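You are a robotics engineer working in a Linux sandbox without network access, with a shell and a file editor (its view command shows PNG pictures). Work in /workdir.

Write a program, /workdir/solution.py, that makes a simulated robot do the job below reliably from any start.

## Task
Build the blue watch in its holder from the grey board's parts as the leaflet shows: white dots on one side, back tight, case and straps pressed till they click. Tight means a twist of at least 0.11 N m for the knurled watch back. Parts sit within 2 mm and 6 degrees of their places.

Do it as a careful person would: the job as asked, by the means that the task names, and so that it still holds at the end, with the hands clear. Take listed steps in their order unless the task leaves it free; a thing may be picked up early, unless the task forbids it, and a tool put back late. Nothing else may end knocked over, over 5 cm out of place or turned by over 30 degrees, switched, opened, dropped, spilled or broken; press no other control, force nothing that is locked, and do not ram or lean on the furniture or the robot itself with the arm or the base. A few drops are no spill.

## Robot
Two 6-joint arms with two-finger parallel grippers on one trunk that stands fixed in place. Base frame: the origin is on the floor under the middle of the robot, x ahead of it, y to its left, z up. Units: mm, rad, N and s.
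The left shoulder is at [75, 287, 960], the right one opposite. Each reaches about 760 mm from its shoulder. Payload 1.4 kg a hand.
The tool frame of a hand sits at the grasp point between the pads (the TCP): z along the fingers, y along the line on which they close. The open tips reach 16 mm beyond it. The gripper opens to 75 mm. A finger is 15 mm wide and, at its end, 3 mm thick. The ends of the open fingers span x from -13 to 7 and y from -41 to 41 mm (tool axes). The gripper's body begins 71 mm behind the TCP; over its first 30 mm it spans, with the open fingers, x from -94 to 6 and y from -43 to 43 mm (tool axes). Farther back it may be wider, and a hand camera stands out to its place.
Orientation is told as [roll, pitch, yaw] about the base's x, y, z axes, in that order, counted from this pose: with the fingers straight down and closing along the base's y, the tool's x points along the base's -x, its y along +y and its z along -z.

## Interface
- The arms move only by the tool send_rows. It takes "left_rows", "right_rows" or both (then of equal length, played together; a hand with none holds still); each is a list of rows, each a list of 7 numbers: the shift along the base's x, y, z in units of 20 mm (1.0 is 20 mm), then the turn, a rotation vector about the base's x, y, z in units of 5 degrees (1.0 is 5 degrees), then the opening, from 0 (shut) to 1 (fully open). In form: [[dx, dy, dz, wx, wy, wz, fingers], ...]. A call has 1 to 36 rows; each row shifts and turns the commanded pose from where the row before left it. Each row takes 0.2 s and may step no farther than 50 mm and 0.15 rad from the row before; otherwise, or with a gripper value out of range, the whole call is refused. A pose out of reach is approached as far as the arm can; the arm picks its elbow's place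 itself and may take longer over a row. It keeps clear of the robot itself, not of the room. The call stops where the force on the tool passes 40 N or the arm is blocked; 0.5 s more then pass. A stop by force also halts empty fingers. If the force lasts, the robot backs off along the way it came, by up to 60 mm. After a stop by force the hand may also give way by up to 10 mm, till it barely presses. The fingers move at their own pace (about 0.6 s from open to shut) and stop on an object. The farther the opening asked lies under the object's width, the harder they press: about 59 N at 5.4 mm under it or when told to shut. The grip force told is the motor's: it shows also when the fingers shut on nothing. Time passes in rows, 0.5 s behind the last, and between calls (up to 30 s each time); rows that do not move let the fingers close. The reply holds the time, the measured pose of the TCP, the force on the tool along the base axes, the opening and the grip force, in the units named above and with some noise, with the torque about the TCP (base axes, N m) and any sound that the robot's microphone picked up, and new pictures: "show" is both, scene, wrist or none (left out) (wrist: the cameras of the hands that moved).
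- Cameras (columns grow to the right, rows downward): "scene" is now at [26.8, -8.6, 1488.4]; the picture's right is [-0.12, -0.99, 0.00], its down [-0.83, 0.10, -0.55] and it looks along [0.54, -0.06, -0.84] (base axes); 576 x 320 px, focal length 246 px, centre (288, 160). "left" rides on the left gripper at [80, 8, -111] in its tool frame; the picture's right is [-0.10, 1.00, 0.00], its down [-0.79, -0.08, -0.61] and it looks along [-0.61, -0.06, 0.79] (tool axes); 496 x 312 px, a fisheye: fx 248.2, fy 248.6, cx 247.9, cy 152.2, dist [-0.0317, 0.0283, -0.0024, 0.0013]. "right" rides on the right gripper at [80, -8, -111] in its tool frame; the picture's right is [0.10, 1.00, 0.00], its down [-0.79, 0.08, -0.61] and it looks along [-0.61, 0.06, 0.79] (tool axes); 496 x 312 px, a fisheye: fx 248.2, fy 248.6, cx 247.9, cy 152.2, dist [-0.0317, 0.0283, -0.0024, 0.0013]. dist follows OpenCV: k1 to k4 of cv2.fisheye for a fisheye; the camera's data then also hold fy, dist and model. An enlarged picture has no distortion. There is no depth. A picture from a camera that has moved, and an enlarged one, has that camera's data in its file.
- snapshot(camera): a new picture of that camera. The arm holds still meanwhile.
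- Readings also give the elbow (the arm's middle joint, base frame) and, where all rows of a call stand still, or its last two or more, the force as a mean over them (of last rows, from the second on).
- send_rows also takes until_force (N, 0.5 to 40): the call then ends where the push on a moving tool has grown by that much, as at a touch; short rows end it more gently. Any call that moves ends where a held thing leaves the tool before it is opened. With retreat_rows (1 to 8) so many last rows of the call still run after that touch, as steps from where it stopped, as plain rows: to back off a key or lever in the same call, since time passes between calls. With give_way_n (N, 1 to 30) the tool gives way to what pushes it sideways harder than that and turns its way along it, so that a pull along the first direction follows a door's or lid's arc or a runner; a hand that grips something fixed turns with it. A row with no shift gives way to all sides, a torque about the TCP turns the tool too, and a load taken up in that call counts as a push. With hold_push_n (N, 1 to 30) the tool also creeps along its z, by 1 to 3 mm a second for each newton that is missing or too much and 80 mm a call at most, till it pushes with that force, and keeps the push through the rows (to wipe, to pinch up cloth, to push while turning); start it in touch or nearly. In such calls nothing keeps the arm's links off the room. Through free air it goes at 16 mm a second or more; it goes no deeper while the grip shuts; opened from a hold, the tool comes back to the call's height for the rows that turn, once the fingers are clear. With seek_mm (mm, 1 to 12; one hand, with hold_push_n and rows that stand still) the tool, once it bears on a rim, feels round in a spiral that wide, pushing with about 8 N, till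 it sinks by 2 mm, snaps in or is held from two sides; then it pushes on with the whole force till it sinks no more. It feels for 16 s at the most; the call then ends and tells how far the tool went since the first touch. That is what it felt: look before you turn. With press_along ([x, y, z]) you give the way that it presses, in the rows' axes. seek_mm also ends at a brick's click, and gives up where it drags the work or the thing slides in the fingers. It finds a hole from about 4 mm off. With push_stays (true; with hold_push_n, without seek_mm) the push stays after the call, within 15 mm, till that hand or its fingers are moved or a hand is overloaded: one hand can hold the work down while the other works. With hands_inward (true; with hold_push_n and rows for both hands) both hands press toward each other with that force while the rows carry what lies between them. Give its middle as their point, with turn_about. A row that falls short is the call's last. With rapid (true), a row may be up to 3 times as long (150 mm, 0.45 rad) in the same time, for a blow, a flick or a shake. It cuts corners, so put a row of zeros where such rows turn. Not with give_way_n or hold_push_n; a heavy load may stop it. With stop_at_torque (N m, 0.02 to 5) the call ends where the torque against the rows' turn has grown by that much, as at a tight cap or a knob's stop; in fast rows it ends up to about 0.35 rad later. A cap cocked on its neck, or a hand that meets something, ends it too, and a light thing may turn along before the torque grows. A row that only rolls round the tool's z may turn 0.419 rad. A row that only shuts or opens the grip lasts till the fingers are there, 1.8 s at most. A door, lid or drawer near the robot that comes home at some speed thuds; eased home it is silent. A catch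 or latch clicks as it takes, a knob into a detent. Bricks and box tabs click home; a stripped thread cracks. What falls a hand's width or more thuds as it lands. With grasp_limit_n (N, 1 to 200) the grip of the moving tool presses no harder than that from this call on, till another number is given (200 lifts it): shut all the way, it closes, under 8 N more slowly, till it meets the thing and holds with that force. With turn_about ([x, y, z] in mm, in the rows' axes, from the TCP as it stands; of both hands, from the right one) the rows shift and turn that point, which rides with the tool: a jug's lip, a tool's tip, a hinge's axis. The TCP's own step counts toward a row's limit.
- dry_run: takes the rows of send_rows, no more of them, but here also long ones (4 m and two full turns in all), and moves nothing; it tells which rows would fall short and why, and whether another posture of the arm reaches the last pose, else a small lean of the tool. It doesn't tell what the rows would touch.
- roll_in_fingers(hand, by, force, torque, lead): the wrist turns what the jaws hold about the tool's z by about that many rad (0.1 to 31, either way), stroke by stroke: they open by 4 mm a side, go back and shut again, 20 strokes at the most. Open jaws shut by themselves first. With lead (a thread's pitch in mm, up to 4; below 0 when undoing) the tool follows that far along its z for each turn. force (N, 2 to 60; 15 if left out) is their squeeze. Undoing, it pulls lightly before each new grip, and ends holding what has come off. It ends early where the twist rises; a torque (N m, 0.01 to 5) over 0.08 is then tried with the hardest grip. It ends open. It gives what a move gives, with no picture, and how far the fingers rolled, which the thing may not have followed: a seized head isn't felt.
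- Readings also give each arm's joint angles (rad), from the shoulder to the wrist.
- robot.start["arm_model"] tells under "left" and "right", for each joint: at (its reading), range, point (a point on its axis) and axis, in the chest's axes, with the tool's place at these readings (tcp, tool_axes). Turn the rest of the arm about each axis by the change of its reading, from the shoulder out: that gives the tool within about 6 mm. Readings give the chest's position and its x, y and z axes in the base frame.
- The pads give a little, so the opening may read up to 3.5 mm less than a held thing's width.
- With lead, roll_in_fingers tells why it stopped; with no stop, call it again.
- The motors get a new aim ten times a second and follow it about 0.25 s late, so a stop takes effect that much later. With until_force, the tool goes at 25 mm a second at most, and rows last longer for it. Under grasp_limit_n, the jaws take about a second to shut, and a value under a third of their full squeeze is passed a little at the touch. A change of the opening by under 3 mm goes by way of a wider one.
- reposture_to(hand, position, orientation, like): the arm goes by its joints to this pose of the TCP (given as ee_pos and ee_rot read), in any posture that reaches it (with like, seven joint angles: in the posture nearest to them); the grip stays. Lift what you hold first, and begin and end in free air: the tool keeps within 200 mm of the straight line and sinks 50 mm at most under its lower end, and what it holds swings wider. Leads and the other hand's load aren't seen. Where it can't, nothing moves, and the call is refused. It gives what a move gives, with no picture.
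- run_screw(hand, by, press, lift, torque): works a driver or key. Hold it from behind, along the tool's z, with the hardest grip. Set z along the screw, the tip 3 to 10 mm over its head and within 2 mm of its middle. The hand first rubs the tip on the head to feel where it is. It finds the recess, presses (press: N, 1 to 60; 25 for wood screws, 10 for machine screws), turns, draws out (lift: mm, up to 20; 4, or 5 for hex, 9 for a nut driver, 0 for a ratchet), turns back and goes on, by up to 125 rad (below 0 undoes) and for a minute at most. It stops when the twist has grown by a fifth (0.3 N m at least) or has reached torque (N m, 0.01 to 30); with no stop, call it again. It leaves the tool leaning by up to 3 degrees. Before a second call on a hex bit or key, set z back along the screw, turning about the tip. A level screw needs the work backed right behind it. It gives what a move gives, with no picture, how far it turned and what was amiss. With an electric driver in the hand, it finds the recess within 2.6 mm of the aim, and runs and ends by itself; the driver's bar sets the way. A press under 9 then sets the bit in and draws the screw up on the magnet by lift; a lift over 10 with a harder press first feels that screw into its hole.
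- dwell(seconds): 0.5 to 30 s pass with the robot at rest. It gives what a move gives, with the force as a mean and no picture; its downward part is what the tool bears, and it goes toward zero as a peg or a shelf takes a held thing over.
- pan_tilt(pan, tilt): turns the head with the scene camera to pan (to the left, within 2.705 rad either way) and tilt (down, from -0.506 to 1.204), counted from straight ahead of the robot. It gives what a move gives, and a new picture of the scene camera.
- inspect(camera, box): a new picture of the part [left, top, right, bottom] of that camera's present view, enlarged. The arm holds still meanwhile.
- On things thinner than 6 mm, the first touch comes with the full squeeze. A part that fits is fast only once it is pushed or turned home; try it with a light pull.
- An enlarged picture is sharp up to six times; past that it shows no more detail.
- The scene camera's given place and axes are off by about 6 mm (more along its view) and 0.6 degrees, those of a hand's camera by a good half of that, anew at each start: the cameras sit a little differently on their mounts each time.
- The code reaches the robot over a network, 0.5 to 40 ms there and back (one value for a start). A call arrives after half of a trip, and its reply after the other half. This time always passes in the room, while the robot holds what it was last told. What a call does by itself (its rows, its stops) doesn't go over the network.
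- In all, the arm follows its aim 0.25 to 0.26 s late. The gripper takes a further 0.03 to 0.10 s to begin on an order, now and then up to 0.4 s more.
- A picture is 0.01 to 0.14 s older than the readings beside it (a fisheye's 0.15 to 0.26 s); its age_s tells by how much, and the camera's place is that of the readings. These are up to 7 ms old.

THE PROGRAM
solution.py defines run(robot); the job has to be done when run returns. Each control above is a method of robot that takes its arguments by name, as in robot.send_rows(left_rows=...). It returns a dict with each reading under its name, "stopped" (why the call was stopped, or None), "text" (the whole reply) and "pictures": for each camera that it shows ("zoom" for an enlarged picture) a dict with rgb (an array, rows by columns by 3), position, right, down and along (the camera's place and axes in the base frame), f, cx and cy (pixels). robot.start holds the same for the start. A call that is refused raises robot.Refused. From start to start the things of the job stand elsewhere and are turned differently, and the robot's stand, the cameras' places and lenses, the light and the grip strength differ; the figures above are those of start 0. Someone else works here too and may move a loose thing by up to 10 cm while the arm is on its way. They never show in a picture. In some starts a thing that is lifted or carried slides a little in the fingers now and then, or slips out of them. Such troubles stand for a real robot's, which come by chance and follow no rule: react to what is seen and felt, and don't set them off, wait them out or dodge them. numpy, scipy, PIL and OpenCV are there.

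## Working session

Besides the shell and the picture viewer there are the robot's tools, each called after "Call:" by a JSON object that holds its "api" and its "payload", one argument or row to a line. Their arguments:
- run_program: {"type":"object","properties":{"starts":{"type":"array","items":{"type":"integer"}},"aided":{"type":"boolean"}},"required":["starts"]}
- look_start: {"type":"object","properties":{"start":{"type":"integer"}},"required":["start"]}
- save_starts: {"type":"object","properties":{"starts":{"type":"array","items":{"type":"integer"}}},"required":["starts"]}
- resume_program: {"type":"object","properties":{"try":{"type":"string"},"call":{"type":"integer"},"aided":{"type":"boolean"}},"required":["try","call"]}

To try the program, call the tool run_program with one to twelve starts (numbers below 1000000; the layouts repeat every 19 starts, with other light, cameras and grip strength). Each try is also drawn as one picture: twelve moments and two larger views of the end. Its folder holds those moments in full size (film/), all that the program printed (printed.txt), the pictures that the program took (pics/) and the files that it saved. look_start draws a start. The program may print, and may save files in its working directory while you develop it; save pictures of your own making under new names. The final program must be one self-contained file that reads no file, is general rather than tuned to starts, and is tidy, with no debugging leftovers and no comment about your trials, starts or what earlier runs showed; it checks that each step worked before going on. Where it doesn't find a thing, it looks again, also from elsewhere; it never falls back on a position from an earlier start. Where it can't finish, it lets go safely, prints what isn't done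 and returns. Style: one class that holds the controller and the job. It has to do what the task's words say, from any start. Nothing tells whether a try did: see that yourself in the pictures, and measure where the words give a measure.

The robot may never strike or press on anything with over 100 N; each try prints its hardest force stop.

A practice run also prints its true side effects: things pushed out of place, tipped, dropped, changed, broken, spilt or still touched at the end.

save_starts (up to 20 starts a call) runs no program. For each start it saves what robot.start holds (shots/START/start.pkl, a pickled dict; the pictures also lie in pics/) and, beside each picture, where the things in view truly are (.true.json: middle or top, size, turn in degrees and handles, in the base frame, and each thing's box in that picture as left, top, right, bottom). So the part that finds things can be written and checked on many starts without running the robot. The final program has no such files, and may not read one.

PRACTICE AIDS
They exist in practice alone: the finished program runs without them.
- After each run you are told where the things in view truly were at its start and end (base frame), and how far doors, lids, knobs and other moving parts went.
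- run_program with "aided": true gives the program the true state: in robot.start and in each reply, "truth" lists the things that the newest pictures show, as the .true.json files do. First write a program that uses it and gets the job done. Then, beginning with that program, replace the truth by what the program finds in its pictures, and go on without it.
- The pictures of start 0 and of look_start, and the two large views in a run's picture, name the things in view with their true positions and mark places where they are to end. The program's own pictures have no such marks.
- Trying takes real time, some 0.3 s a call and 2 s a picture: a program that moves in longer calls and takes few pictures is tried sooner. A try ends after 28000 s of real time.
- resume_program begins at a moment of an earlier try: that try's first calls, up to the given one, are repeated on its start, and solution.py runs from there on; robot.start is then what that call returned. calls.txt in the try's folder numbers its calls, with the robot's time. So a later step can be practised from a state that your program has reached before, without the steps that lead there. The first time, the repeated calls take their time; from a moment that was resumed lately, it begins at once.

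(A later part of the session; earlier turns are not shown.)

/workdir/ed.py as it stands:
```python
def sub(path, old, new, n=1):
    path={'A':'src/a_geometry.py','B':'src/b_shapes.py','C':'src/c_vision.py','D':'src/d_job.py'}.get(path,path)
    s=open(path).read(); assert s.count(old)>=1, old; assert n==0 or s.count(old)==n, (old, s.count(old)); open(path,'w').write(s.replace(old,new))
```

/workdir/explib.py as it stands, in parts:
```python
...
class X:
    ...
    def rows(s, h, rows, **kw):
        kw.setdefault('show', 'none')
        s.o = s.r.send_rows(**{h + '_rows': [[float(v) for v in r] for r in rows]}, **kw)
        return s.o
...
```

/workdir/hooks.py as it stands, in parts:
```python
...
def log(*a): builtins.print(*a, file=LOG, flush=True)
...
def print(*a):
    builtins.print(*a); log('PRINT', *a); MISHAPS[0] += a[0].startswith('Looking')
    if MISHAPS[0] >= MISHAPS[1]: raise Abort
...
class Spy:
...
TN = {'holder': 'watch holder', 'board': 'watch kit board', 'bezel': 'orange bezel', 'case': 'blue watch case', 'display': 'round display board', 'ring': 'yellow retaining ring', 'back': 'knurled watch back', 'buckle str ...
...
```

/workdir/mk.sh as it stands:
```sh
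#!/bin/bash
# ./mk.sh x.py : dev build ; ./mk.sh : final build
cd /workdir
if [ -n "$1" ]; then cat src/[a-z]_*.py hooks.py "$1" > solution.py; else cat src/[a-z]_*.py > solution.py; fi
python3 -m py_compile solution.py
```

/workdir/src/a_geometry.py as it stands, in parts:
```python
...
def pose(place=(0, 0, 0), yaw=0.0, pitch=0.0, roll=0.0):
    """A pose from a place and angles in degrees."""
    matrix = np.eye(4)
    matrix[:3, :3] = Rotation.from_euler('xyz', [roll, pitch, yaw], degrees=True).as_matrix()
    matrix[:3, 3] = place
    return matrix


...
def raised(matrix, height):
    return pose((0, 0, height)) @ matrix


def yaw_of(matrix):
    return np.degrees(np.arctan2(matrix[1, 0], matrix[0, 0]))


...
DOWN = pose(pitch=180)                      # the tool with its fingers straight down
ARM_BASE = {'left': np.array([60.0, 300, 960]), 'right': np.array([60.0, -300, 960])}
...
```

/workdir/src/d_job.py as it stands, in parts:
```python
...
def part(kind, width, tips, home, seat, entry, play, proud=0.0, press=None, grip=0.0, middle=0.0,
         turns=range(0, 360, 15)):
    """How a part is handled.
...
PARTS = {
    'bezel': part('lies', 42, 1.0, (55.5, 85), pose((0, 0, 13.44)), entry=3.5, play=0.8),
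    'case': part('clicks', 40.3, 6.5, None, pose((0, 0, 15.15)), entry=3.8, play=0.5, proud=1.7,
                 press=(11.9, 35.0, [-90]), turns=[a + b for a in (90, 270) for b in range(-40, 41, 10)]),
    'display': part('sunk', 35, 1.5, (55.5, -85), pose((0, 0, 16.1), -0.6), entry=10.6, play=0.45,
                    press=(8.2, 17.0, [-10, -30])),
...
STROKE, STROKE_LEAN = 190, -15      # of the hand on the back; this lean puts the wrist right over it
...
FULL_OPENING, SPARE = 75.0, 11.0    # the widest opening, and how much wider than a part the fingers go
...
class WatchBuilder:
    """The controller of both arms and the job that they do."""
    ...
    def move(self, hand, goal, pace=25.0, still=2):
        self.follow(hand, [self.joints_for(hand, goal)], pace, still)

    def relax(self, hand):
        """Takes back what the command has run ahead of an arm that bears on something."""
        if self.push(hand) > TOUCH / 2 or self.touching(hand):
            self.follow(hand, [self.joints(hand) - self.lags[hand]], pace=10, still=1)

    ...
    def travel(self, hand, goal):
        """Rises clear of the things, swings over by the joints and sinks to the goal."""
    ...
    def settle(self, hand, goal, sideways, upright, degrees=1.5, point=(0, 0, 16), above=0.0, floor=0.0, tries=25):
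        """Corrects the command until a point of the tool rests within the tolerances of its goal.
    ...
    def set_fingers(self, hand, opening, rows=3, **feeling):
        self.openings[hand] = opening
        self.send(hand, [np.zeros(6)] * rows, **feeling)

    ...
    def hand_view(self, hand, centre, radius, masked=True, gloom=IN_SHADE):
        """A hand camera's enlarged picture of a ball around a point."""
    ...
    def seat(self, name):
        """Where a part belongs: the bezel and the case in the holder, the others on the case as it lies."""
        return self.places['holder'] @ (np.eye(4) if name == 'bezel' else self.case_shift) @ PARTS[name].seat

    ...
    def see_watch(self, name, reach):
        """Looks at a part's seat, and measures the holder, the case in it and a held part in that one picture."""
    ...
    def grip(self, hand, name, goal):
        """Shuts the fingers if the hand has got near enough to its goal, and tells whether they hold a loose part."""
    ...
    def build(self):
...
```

```bash
cd /workdir && python3 - <<'E'
from ed import sub
sub('D',"""pose((0, 0, 16.1), -0.6), entry=10.6, play=0.45,
""","""pose((0, 0, 16.1)), entry=10.6, play=0.45,
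""")
sub('D',"except (RuntimeError, self.robot.Refused) as mishap:","except (RuntimeError, ValueError, self.robot.Refused) as mishap:",2)
E
cat > x15.py <<'E'

def state(b, tag):
    n = b.robot.n
    log('  ST', tag, *[(TRUTH[TN[k]][2] if TN[k] in TRUTH and TRUTH[TN[k]][0] == n else 'nan') for k in ('case', 'display', 'ring', 'back')], b.reply['t'])
def cycles(self):
    rng = np.random.default_rng(int(abs(self.places['board'][1, 3]) * 100))
    bearing = np.degrees(np.arctan2(*(self.seat('back')[:3, 3] - ARM_BASE['left'])[1::-1]))
    OPEN = PARTS['back'].width + SPARE; self.openings['left'] = OPEN
    last = 'none'
    while True:
        tool = pose((0, 0, 3.6), bearing + rng.uniform(60, 95) - yaw_of(self.seat('back')), STROKE_LEAN) @ DOWN @ pose((-1.5, 0, -16))
        self.travel('left', raised(self.seat('back') @ tool, 14)); self.see_watch('back', 12)
        for v in rng.permutation(6):
            self.settle('left', raised(self.seat('back') @ tool, 3), 1, 1.5)
            self.see_watch('back', 5); state(self, last)
            self.settle('left', self.seat('back') @ tool, 0.7, 0.8, 1.0); self.relax('left')
            t0 = self.tool('left'); tt = self.reply['t']
            if v in (0, 4): self.set_fingers('left', 0.0, grasp_limit_n=200)
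            if v == 1:
                for w in (46, 42.8, 39.6): self.set_fingers('left', w, 1, grasp_limit_n=200)
                self.set_fingers('left', 0.0, 2)
            if v == 2: self.set_fingers('left', 0.0, grasp_limit_n=4)
            if v == 3: self.set_fingers('left', 0.0, grasp_limit_n=1); self.set_fingers('left', 0.0, 2, grasp_limit_n=8); self.set_fingers('left', 0.0, 2, grasp_limit_n=20); self.set_fingers('left', 0.0, 2, grasp_limit_n=200)
            if v == 5: self.set_fingers('left', 0.0, grasp_limit_n=20)
            log('  CLOSE', v, self.reply['left_width'], self.reply['left_grasp_force'], round(self.reply['t'] - tt, 1), *self.reply['left_wrist_force'], *(inv(t0) @ self.seat('back') @ tool)[:3, 3].round(2), *(inv(t0) @ self.tool('left'))[:3, 3].round(2))
            if v in (2, 3, 4): self.set_fingers('left', OPEN)
            self.openings['left'] = OPEN
            self.move('left', raised(self.tool('left'), 6), pace=5, still=1)
            last = str(v)
def run(robot):
    b = WatchBuilder(Spy(robot)); b.todo = b.todo[:5]; b.withdraw = lambda: None
    try:
        b.build(); cycles(b)
    except RuntimeError as e: builtins.print('mishap', e); log('MISHAP', e)
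    except Abort: builtins.print('dev abort'); log('ABORT')
LIMIT[0] = 2100
E
./mk.sh x15.py && echo ok
```

```text
ok
```

Call:
{"api": "run_program", "payload": {
  "starts": [104,106,109,112,113,115],
  "aided": true
}}

```text
start 104: the program ran to its end; ended at 2100 s after 1753 calls; force stops 0; side effects: none; picture: runs/050_start104/film.png
truly, at the start (base frame, mm): orange bezel middle [565.0, -126.0, 797.0], turned -85.0 degrees; round display board middle [579.0, -295.0, 798.0], turned -85.0 degrees; yellow retaining ring middle [499.0, -131.0, 797.0], turned -85.0 degrees; blue watch case middle [421.0, -284.0, 791.0], turned 58.0 degrees; knurled watch back middle [505.0, -206.0, 798.0], turned -85.0 degrees; buckle strap middle [511.0, -290.0, 797.0], turned -85.0 degrees; holed strap middle [458.0, -247.0, 797.0], turned 95.0 degrees; watch holder middle [460.0, 110.0, 793.0], turned -90.0 degrees; watch leaflet middle [643.0, 165.0, 913.0], turned -80.0 degrees; watch kit board middle [517.0, -215.0, 787.0], turned -85.0 degrees
truly, at the end (base frame, mm): orange bezel middle [460.0, 110.0, 798.0], turned 0.0 degrees; round display board middle [460.0, 110.0, 802.0], turned -85.0 degrees; blue watch case middle [460.0, 110.0, 803.0], turned -90.0 degrees; knurled watch back middle [460.0, 110.0, 810.0], turned 149.0 degrees; buckle strap middle [511.0, -290.0, 797.0], turned -85.0 degrees; holed strap middle [458.0, -247.0, 797.0], turned 95.0 degrees; watch holder middle [460.0, 110.0, 793.0], turned -90.0 degrees; watch leaflet middle [643.0, 165.0, 913.0], turned -80.0 degrees; watch kit board middle [517.0, -215.0, 787.0], turned -85.0 degrees; antistatic brush middle [719.0, -125.0, 786.0], turned 0.0 degrees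; circuit board middle [690.0, -200.0, 790.0], turned -90.0 degrees; open watch head middle [690.0, -200.0, 789.0], turned -90.0 degrees; circuit board middle [685.0, -255.0, 790.0], turned -55.0 degrees; open watch head middle [685.0, -255.0, 789.0], turned -90.0 degrees; bottom gift box lid middle [881.0, 11.0, 834.0], turned to -0.0 degrees (shut 0.0, open 150.0); bottom gift box middle [884.0, 10.0, 807.0], turned -94.0 degrees
truly, parts that move: top gift box lid turns from 0 (shut) to 150 (open) degrees: -0 at the start, -0 to -0 on the way, -0 at the end; bottom gift box lid turns from 0 (shut) to 150 (open) degrees: -0 at the start, -0 to -0 on the way, -0 at the end
The watch is built.
dev abort

start 106: the program ran to its end; ended at 2100 s after 1723 calls; force stops 0; side effects: none; picture: runs/050_start106/film.png
truly, at the start (base frame, mm): orange bezel middle [555.0, -44.0, 797.0], turned -87.0 degrees; round display board middle [563.0, -214.0, 798.0], turned -87.0 degrees; yellow retaining ring middle [488.0, -47.0, 797.0], turned -87.0 degrees; blue watch case middle [425.0, -365.0, 786.0], turned -121.0 degrees; knurled watch back middle [492.0, -122.0, 798.0], turned -87.0 degrees; buckle strap middle [495.0, -206.0, 797.0], turned -87.0 degrees; holed strap middle [443.0, -161.0, 797.0], turned 93.0 degrees; watch holder middle [460.0, 160.0, 793.0], turned -90.0 degrees; watch kit board middle [504.0, -131.0, 787.0], turned -87.0 degrees
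truly, at the end (base frame, mm): orange bezel middle [460.0, 160.0, 798.0], turned 150.0 degrees; yellow retaining ring middle [460.0, 160.0, 804.0], turned -136.0 degrees; blue watch case middle [460.0, 160.0, 803.0], turned -90.0 degrees; knurled watch back middle [460.0, 160.0, 810.0], turned -166.0 degrees; buckle strap middle [495.0, -206.0, 797.0], turned -87.0 degrees; holed strap middle [443.0, -161.0, 797.0], turned 93.0 degrees; watch holder middle [460.0, 160.0, 793.0], turned -90.0 degrees; watch leaflet middle [663.0, 255.0, 913.0], turned -84.0 degrees; watch kit board middle [504.0, -131.0, 787.0], turned -87.0 degrees; antistatic brush middle [719.0, -75.0, 786.0], turned 0.0 degrees; circuit board middle [690.0, -150.0, 790.0], turned -90.0 degrees; open watch head middle [690.0, -150.0, 789.0], turned -90.0 degrees; circuit board middle [685.0, -205.0, 790.0], turned -55.0 degrees; open watch head middle [685.0, -205.0, 789.0], turned -90.0 degrees; bottom gift box lid middle [881.0, 61.0, 834.0], turned to -0.0 degrees (shut 0.0, open 150.0); bottom gift box middle [884.0, 60.0, 807.0], turned -94.0 degrees
truly, parts that move: bottom gift box lid turns from 0 (shut) to 150 (open) degrees: -0 at the start, -0 to -0 on the way, -0 at the end; press ram slides from 0 (shut) to 42 (open) mm: 0 at the start, 0 to 0 on the way, 0 at the end; top gift box lid turns from 0 (shut) to 150 (open) degrees: -0 at the start, -0 to -0 on the way, -0 at the end
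Looking again, since the case is not where it was.
The watch is built.
dev abort

start 109: the program ran to its end; ended at 2100 s after 1776 calls; force stops 0; side effects: none; picture: runs/050_start109/film.png
truly, at the start (base frame, mm): orange bezel middle [510.0, 10.0, 797.0], turned -90.0 degrees; round display board middle [510.0, -160.0, 798.0], turned -90.0 degrees; yellow retaining ring middle [443.0, 10.0, 797.0], turned -90.0 degrees; blue watch case middle [341.0, -116.0, 787.0], turned 99.0 degrees; knurled watch back middle [443.0, -65.0, 798.0], turned -90.0 degrees; buckle strap middle [443.0, -149.0, 797.0], turned -90.0 degrees; holed strap middle [393.0, -102.0, 797.0], turned 90.0 degrees; watch holder middle [410.0, 210.0, 793.0], turned -90.0 degrees; watch kit board middle [455.0, -75.0, 787.0], turned -90.0 degrees; watch leaflet middle [594.0, 310.0, 913.0], turned -91.0 degrees; press ram middle [680.0, -565.0, 883.0], slid to 0.0 (shut 0.0, open 42.0)
truly, at the end (base frame, mm): orange bezel middle [410.0, 210.0, 798.0], turned -135.0 degrees; round display board middle [410.0, 210.0, 802.0], turned -90.0 degrees; yellow retaining ring middle [410.0, 211.0, 804.0], turned -45.0 degrees; blue watch case middle [410.0, 210.0, 803.0], turned -90.0 degrees; knurled watch back middle [410.0, 210.0, 810.0], turned 76.0 degrees; buckle strap middle [443.0, -149.0, 797.0], turned -90.0 degrees; holed strap middle [393.0, -102.0, 797.0], turned 90.0 degrees; watch holder middle [410.0, 210.0, 793.0], turned -90.0 degrees; watch leaflet middle [594.0, 310.0, 913.0], turned -91.0 degrees; watch kit board middle [455.0, -75.0, 787.0], turned -90.0 degrees; antistatic brush middle [669.0, -25.0, 786.0], turned 0.0 degrees; circuit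 board middle [640.0, -100.0, 790.0], turned -90.0 degrees; open watch head middle [640.0, -100.0, 789.0], turned -90.0 degrees; circuit board middle [635.0, -155.0, 790.0], turned -55.0 degrees; open watch head middle [635.0, -155.0, 789.0], turned -90.0 degrees; bottom gift box middle [834.0, 110.0, 807.0], turned -94.0 degrees
truly, parts that move: press ram slides from 0 (shut) to 42 (open) mm: 0 at the start, 0 to 0 on the way, 0 at the end; test jig power switch slides from 0 (shut) to 12 (open) mm: 0 at the start, 0 to 0 on the way, 0 at the end; bottom gift box lid turns from 0 (shut) to 150 (open) degrees: -0 at the start, -0 to -0 on the way, -0 at the end
The watch is built.
dev abort

start 112: the program ran to its end; ended at 2101 s after 1818 calls; force stops 0; side effects: none; picture: runs/050_start112/film.png
truly, at the start (base frame, mm): orange bezel middle [505.0, 6.0, 797.0], turned -91.0 degrees; round display board middle [504.0, -164.0, 798.0], turned -91.0 degrees; yellow retaining ring middle [438.0, 7.0, 797.0], turned -91.0 degrees; blue watch case middle [354.0, -10.0, 792.0], turned -22.0 degrees; knurled watch back middle [438.0, -68.0, 798.0], turned -91.0 degrees; buckle strap middle [437.0, -153.0, 797.0], turned -91.0 degrees; holed strap middle [387.0, -105.0, 797.0], turned 89.0 degrees; watch holder middle [410.0, 210.0, 793.0], turned -90.0 degrees; watch kit board middle [449.0, -79.0, 787.0], turned -91.0 degrees; watch leaflet middle [620.0, 333.0, 913.0], turned -96.0 degrees; press ram middle [680.0, -565.0, 883.0], slid to 0.0 (shut 0.0, open 42.0)
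truly, at the end (base frame, mm): orange bezel middle [410.0, 210.0, 798.0], turned -120.0 degrees; round display board middle [410.0, 210.0, 802.0], turned -86.0 degrees; yellow retaining ring middle [410.0, 210.0, 804.0], turned 122.0 degrees; blue watch case middle [410.0, 210.0, 803.0], turned -90.0 degrees; knurled watch back middle [410.0, 210.0, 810.0], turned 44.0 degrees; buckle strap middle [437.0, -153.0, 797.0], turned -91.0 degrees; holed strap middle [387.0, -105.0, 797.0], turned 89.0 degrees; watch holder middle [410.0, 210.0, 793.0], turned -90.0 degrees; watch leaflet middle [620.0, 333.0, 913.0], turned -96.0 degrees; watch kit board middle [449.0, -79.0, 787.0], turned -91.0 degrees; antistatic brush middle [669.0, -25.0, 786.0], turned 0.0 degrees; circuit board middle [640.0, -100.0, 790.0], turned -90.0 degrees; open watch head middle [640.0, -100.0, 789.0], turned -90.0 degrees; circuit board middle [635.0, -155.0, 790.0], turned -55.0 degrees; open watch head middle [635.0, -155.0, 789.0], turned -90.0 degrees; bottom gift box lid middle [831.0, 111.0, 834.0], turned to -0.0 degrees (shut 0.0, open 150.0)
truly, parts that move: press ram slides from 0 (shut) to 42 (open) mm: 0 at the start, 0 to 0 on the way, 0 at the end; bottom gift box lid turns from 0 (shut) to 150 (open) degrees: -0 at the start, -0 to -0 on the way, -0 at the end
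The watch is built.
dev abort

start 113: the program ran to its end; ended at 2101 s after 1814 calls; force stops 0; side effects: none; picture: runs/050_start113/film.png
truly, at the start (base frame, mm): orange bezel middle [531.0, -13.0, 797.0], turned -95.0 degrees; round display board middle [515.0, -183.0, 798.0], turned -95.0 degrees; yellow retaining ring middle [464.0, -7.0, 797.0], turned -95.0 degrees; blue watch case middle [368.0, -112.0, 791.0], turned -132.0 degrees; knurled watch back middle [457.0, -82.0, 798.0], turned -95.0 degrees; buckle strap middle [450.0, -166.0, 797.0], turned -95.0 degrees; holed strap middle [404.0, -114.0, 797.0], turned 85.0 degrees; watch holder middle [410.0, 210.0, 793.0], turned -90.0 degrees; watch kit board middle [468.0, -93.0, 787.0], turned -95.0 degrees; watch leaflet middle [605.0, 321.0, 913.0], turned -92.0 degrees; circuit board middle [635.0, -155.0, 790.0], turned -55.0 degrees; open watch head middle [635.0, -155.0, 789.0], turned -90.0 degrees; case back middle [630.0, -220.0, 785.0], turned -90.0 degrees; circuit board middle [640.0, -100.0, 790.0], turned -90.0 degrees; open watch head middle [640.0, -100.0, 789.0], turned -90.0 degrees; smudged case back middle [630.0, -268.0, 785.0], turned -90.0 degrees
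truly, at the end (base frame, mm): orange bezel middle [410.0, 211.0, 798.0], turned -148.0 degrees; round display board middle [410.0, 211.0, 802.0], turned -90.0 degrees; yellow retaining ring middle [410.0, 211.0, 804.0], turned 110.0 degrees; blue watch case middle [410.0, 211.0, 803.0], turned -90.0 degrees; knurled watch back middle [410.0, 211.0, 810.0], turned 46.0 degrees; buckle strap middle [450.0, -166.0, 797.0], turned -95.0 degrees; holed strap middle [405.0, -114.0, 797.0], turned 85.0 degrees; watch holder middle [410.0, 210.0, 793.0], turned -90.0 degrees; watch leaflet middle [605.0, 321.0, 913.0], turned -92.0 degrees; watch kit board middle [468.0, -93.0, 787.0], turned -95.0 degrees; antistatic brush middle [669.0, -25.0, 786.0], turned 0.0 degrees; circuit board middle [640.0, -100.0, 790.0], turned -90.0 degrees; open watch head middle [640.0, -100.0, 789.0], turned -90.0 degrees; circuit board middle [635.0, -155.0, 790.0], turned -55.0 degrees; open watch head middle [635.0, -155.0, 789.0], turned -90.0 degrees; bottom gift box middle [834.0, 110.0, 807.0], turned -94.0 degrees
truly, parts that move: top gift box lid turns from 0 (shut) to 150 (open) degrees: -0 at the start, -0 to -0 on the way, -0 at the end
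The watch is built.
dev abort

start 115: the program ran to its end; ended at 2101 s after 1716 calls; force stops 0; side effects: none; picture: runs/050_start115/film.png
truly, at the start (base frame, mm): orange bezel middle [510.0, -34.0, 797.0], turned -89.0 degrees; round display board middle [514.0, -204.0, 798.0], turned -89.0 degrees; yellow retaining ring middle [443.0, -36.0, 797.0], turned -89.0 degrees; blue watch case middle [405.0, -383.0, 786.0], turned -21.0 degrees; knurled watch back middle [445.0, -111.0, 798.0], turned -89.0 degrees; buckle strap middle [447.0, -195.0, 797.0], turned -89.0 degrees; holed strap middle [396.0, -149.0, 797.0], turned 91.0 degrees; watch holder middle [410.0, 160.0, 793.0], turned -90.0 degrees; watch kit board middle [457.0, -121.0, 787.0], turned -89.0 degrees; watch leaflet middle [592.0, 276.0, 913.0], turned -96.0 degrees
truly, at the end (base frame, mm): orange bezel middle [410.0, 161.0, 798.0], turned -144.0 degrees; round display board middle [410.0, 160.0, 802.0], turned -93.0 degrees; blue watch case middle [410.0, 161.0, 803.0], turned -90.0 degrees; knurled watch back middle [410.0, 161.0, 810.0], turned -103.0 degrees; buckle strap middle [447.0, -195.0, 797.0], turned -89.0 degrees; holed strap middle [396.0, -149.0, 797.0], turned 91.0 degrees; watch holder middle [410.0, 160.0, 793.0], turned -90.0 degrees; watch leaflet middle [592.0, 276.0, 913.0], turned -96.0 degrees; watch kit board middle [457.0, -121.0, 787.0], turned -89.0 degrees; antistatic brush middle [669.0, -75.0, 786.0], turned 0.0 degrees; circuit board middle [640.0, -150.0, 790.0], turned -90.0 degrees; open watch head middle [640.0, -150.0, 789.0], turned -90.0 degrees; circuit board middle [635.0, -205.0, 790.0], turned -55.0 degrees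; open watch head middle [635.0, -205.0, 789.0], turned -90.0 degrees; bottom gift box lid middle [831.0, 61.0, 834.0], turned to -0.0 degrees (shut 0.0, open 150.0); bottom gift box middle [834.0, 60.0, 807.0], turned -94.0 degrees
truly, parts that move: test jig power switch slides from 0 (shut) to 12 (open) mm: 0 at the start, 0 to 0 on the way, 0 at the end; first part of the holed strap turns from -40 (shut) to 40 (open) degrees: 0.3 at the start, 0.3 to 0.3 on the way, 0.3 at the end; press ram slides from 0 (shut) to 42 (open) mm: 0 at the start, 0 to 0 on the way, 0 at the end; press lever turns from 0 (shut) to 90 (open) degrees: -0 at the start, -0 to -0 on the way, -0 at the end; bottom gift box lid turns from 0 (shut) to 150 (open) degrees: -0 at the start, -0 to -0 on the way, -0 at the end
Looking again, since the bezel slipped out of the left hand.
The watch is built.
dev abort
```

```bash
cd /workdir && cp tmp/final_048.py solution.py && cat > t66.py <<'E'
import glob,sys,numpy as np,collections
D=collections.defaultdict(list); rows=[]
for f in sorted(glob.glob(f'runs/{sys.argv[1]}_start*/dev.txt')):
    prev=None; c=None; seq=[]
    for l in open(f):
        w=l.split()
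        if w[:1]==['CLOSE']: c=np.array(w[1:],float)
        if w[:1]==['ST']:
            v=np.array(w[2:5],float); seq.append(v[1]-v[0])
            if prev is not None:
                d=(v-prev+180)%360-180; D[w[1]].append(np.r_[d,c]); rows.append(np.r_[d,c])
            prev=v
    print(f.split('/')[1],' '.join(f'{s:.0f}' for s in seq))
np.set_printoptions(suppress=True,precision=2,linewidth=200)
for k in sorted(D):
    d=np.array(D[k]); rel=d[:,1]-d[:,0]
    print(k,len(d),'msq case/disp/ring',np.nanmean(d[:,:3]**2,0),'rel msq',np.nanmean(rel**2).round(2),'mean',np.nanmean(rel).round(2),'n>=2',(abs(rel)>=2).sum(),(abs(d[:,1])>=2).sum(),'w,F,t',d[:,4:7].mean(0))
r=np.array(rows); rel=r[:,1]-r[:,0]
print(r[abs(rel)>=2])
for lo,hi in ((0,.15),(.15,.3),(.3,.45),(.45,2)):
    m=(abs(r[:,11])>=lo)&(abs(r[:,11])<hi); print(lo,hi,m.sum(),np.nanmean(rel[m]**2).round(2))
E
python3 t66.py 050
```

```text
050_start104 -1 -1 -1 0 0 0 0 0 0 1 1 1 1 1 1 1 1 1 0 0 0 0 0 0 0 0 0 0 0 1 1 1 4 4 4 4 4 4 4 4 4 4 4 4 4 4 4 4 4 4 4 4 4 4 4 4 4 4 4 4 4 4 4 4 4 4 5 5 5 5 4 4 5 5 5 5
050_start106 -2 -2 -2 -2 -2 -1 -1 -1 -1 -1 -2 -2 -2 -1 -1 -1 -2 -1 -1 0 -1 0 -1 -4 -4 -4 -4 -4 -4 -4 -4 -3 -4 -4 -4 -4 -4 -4 -4 -4 -4 -4 -4 -4 -4 -4 -3 -3 -3 -2 -3 -2 -3 0 -1 -1 -1 -2 -2 -2 -2 -2
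050_start109 0 0 0 0 0 0 0 0 0 0 0 1 1 1 1 1 1 0 0 0 1 1 1 0 0 0 1 1 1 0 0 0 1 1 0 0 1 0 0 0 0 0 0 0 0 0 0 0 0 2 2 1 1 1 1 1 1 1 1 1 1 1 1 1 1 1 1 1 1 1 0 0 0 0 0 0 0 0 0
050_start112 3 3 4 4 4 4 4 5 5 4 4 4 4 4 4 4 4 4 4 4 4 4 4 4 4 4 5 5 5 5 5 5 5 5 5 5 5 5 5 5 5 3 3 3 3 3 3 3 3 3 3 3 2 2 2 2 3 3 3 3 3 2 3 3 3 3 3 3 3 4 3 3 3 3 3 3 2 2 3 3 3 3 3 3 4 4
050_start113 -1 -1 -1 -1 -1 -1 -1 -1 -1 -1 -1 -1 -1 -1 -1 -1 -1 -1 -2 -1 -2 -2 -2 -2 -2 -2 -1 -1 -1 -1 -1 -1 -1 0 0 0 0 0 0 0 0 0 1 1 1 0 0 0 0 0 0 0 0 0 0 0 0 0 0 0 1 1 1 1 1 1 1 0 1 1 1 1 0 0 0 0 0 0 0 0 0 0 0
050_start115 -2 -3 -4 -5 -5 -6 -6 -6 -6 -3 -3 -3 -3 -3 -3 -4 -4 -4 -4 -4 -4 -4 -3 -3 -3 -4 -4 -6 -7 -7 -7 -6 -6 -6 -6 -7 -7 -8 -8 -8 -7 -7 -6 -6 -6 -6 -6 -6 -6 -5 -5 -5 -5 -4 -4 -5 -5 -5 -5 -5 -6 -6 -6 -6 -6 -5 -4
0 76 msq case/disp/ring [0.03 0.28 0.13] rel msq 0.3 mean 0.01 n>=2 1 1 w,F,t [40.2  52.99  1.37]
1 74 msq case/disp/ring [0.04 0.14 0.18] rel msq 0.12 mean -0.01 n>=2 0 0 w,F,t [40.26 50.52  4.23]
2 75 msq case/disp/ring [0.04 0.23 0.21] rel msq 0.27 mean -0.03 n>=2 1 1 w,F,t [41.   5.6  2.1]
3 75 msq case/disp/ring [0.07 0.32 0.2 ] rel msq 0.25 mean -0.01 n>=2 1 1 w,F,t [40.21 50.95  5.2 ]
4 74 msq case/disp/ring [0.08 0.5  0.41] rel msq 0.55 mean 0.04 n>=2 4 3 w,F,t [40.21 52.96  1.36]
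5 73 msq case/disp/ring [0.05 0.25 0.25] rel msq 0.22 mean 0.08 n>=2 0 0 w,F,t [40.59 17.09  1.89]
[[ 0.    3.    2.    4.   40.3  57.6   1.3   1.4   0.    2.2   0.58 -0.02  0.39  0.21 -0.12  0.16]
 [ 0.   -3.   -1.    4.   39.9  49.9   1.3  -1.8   1.2   0.3   0.11  0.49  0.02  1.33 -0.4  -0.58]
 [ 0.    3.   -1.    0.   40.2  50.1   1.3   0.    0.7  -0.7  -0.28 -0.31 -0.49 -0.4   0.08  0.19]
 [-1.    1.    0.    4.   39.9  49.8   1.3  -0.4   0.4  -0.8  -0.2  -0.38  0.3  -0.43 -0.35 -0.02]
 [ 0.   -2.   -1.    3.   40.   54.7   4.8   0.2  -0.1   0.   -0.14 -0.07 -0.68 -0.35  0.32  0.39]
 [ 0.    3.    2.    2.   41.2   7.7   2.1  -0.9   0.8   0.   -0.28  0.3   0.02  0.16 -0.49  0.14]
 [ 0.   -2.   -2.    4.   40.1  53.1   1.4   1.   -1.    1.9  -0.08  0.66 -0.41 -0.1   0.72 -0.01]]
0 0.15 116 0.23
0.15 0.3 121 0.13
0.3 0.45 108 0.39
0.45 2 102 0.42
```

```bash
cd /workdir && python3 - <<'E'
from ed import sub
sub('D','''    def grip(self, hand, name, goal):
        """Shuts the fingers if the hand has got near enough to its goal, and tells whether they hold a loose part."""
''','''    def grip(self, hand, name, goal, halts=()):
        """Shuts the fingers if the hand has got near enough to its goal, and tells whether they hold a loose part.

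        They halt on the way at some gaps, counted from the part's width.
        """
''')
sub('D','''            self.set_fingers(hand, 0.0)
            if abs(''','''            for gap in halts:
                self.set_fingers(hand, PARTS[name].width + gap, 1)
            self.set_fingers(hand, 0.0)
            if abs(''')
sub('D','''        self.settle('left', self.seat('back') @ tool, 0.7, 0.8, 1.0)
        if not self.grip('left', 'back', self.seat('back') @ tool):
''','''        self.settle('left', self.seat('back') @ tool, 0.55, 0.8, 1.0)
        if not self.grip('left', 'back', self.seat('back') @ tool, EASING):
''')
sub('D','''HANDS = {'left\'''','''EASING = (2.6, -0.6, -3.8)          # gaps at which the fingers halt on the back, as a jolt turns the display under it
HANDS = {'left\'''')
E
cat > x16.py <<'E'

def run(robot):
    b = WatchBuilder(Spy(robot))
    try:
        b.build(); b.hand_view('left', b.seat('back')[:3, 3], 62)
    except Abort: builtins.print('dev abort'); log('ABORT')
E
./mk.sh x0.py && awk 'length>120' src/*.py
```

```text
(no output)
```

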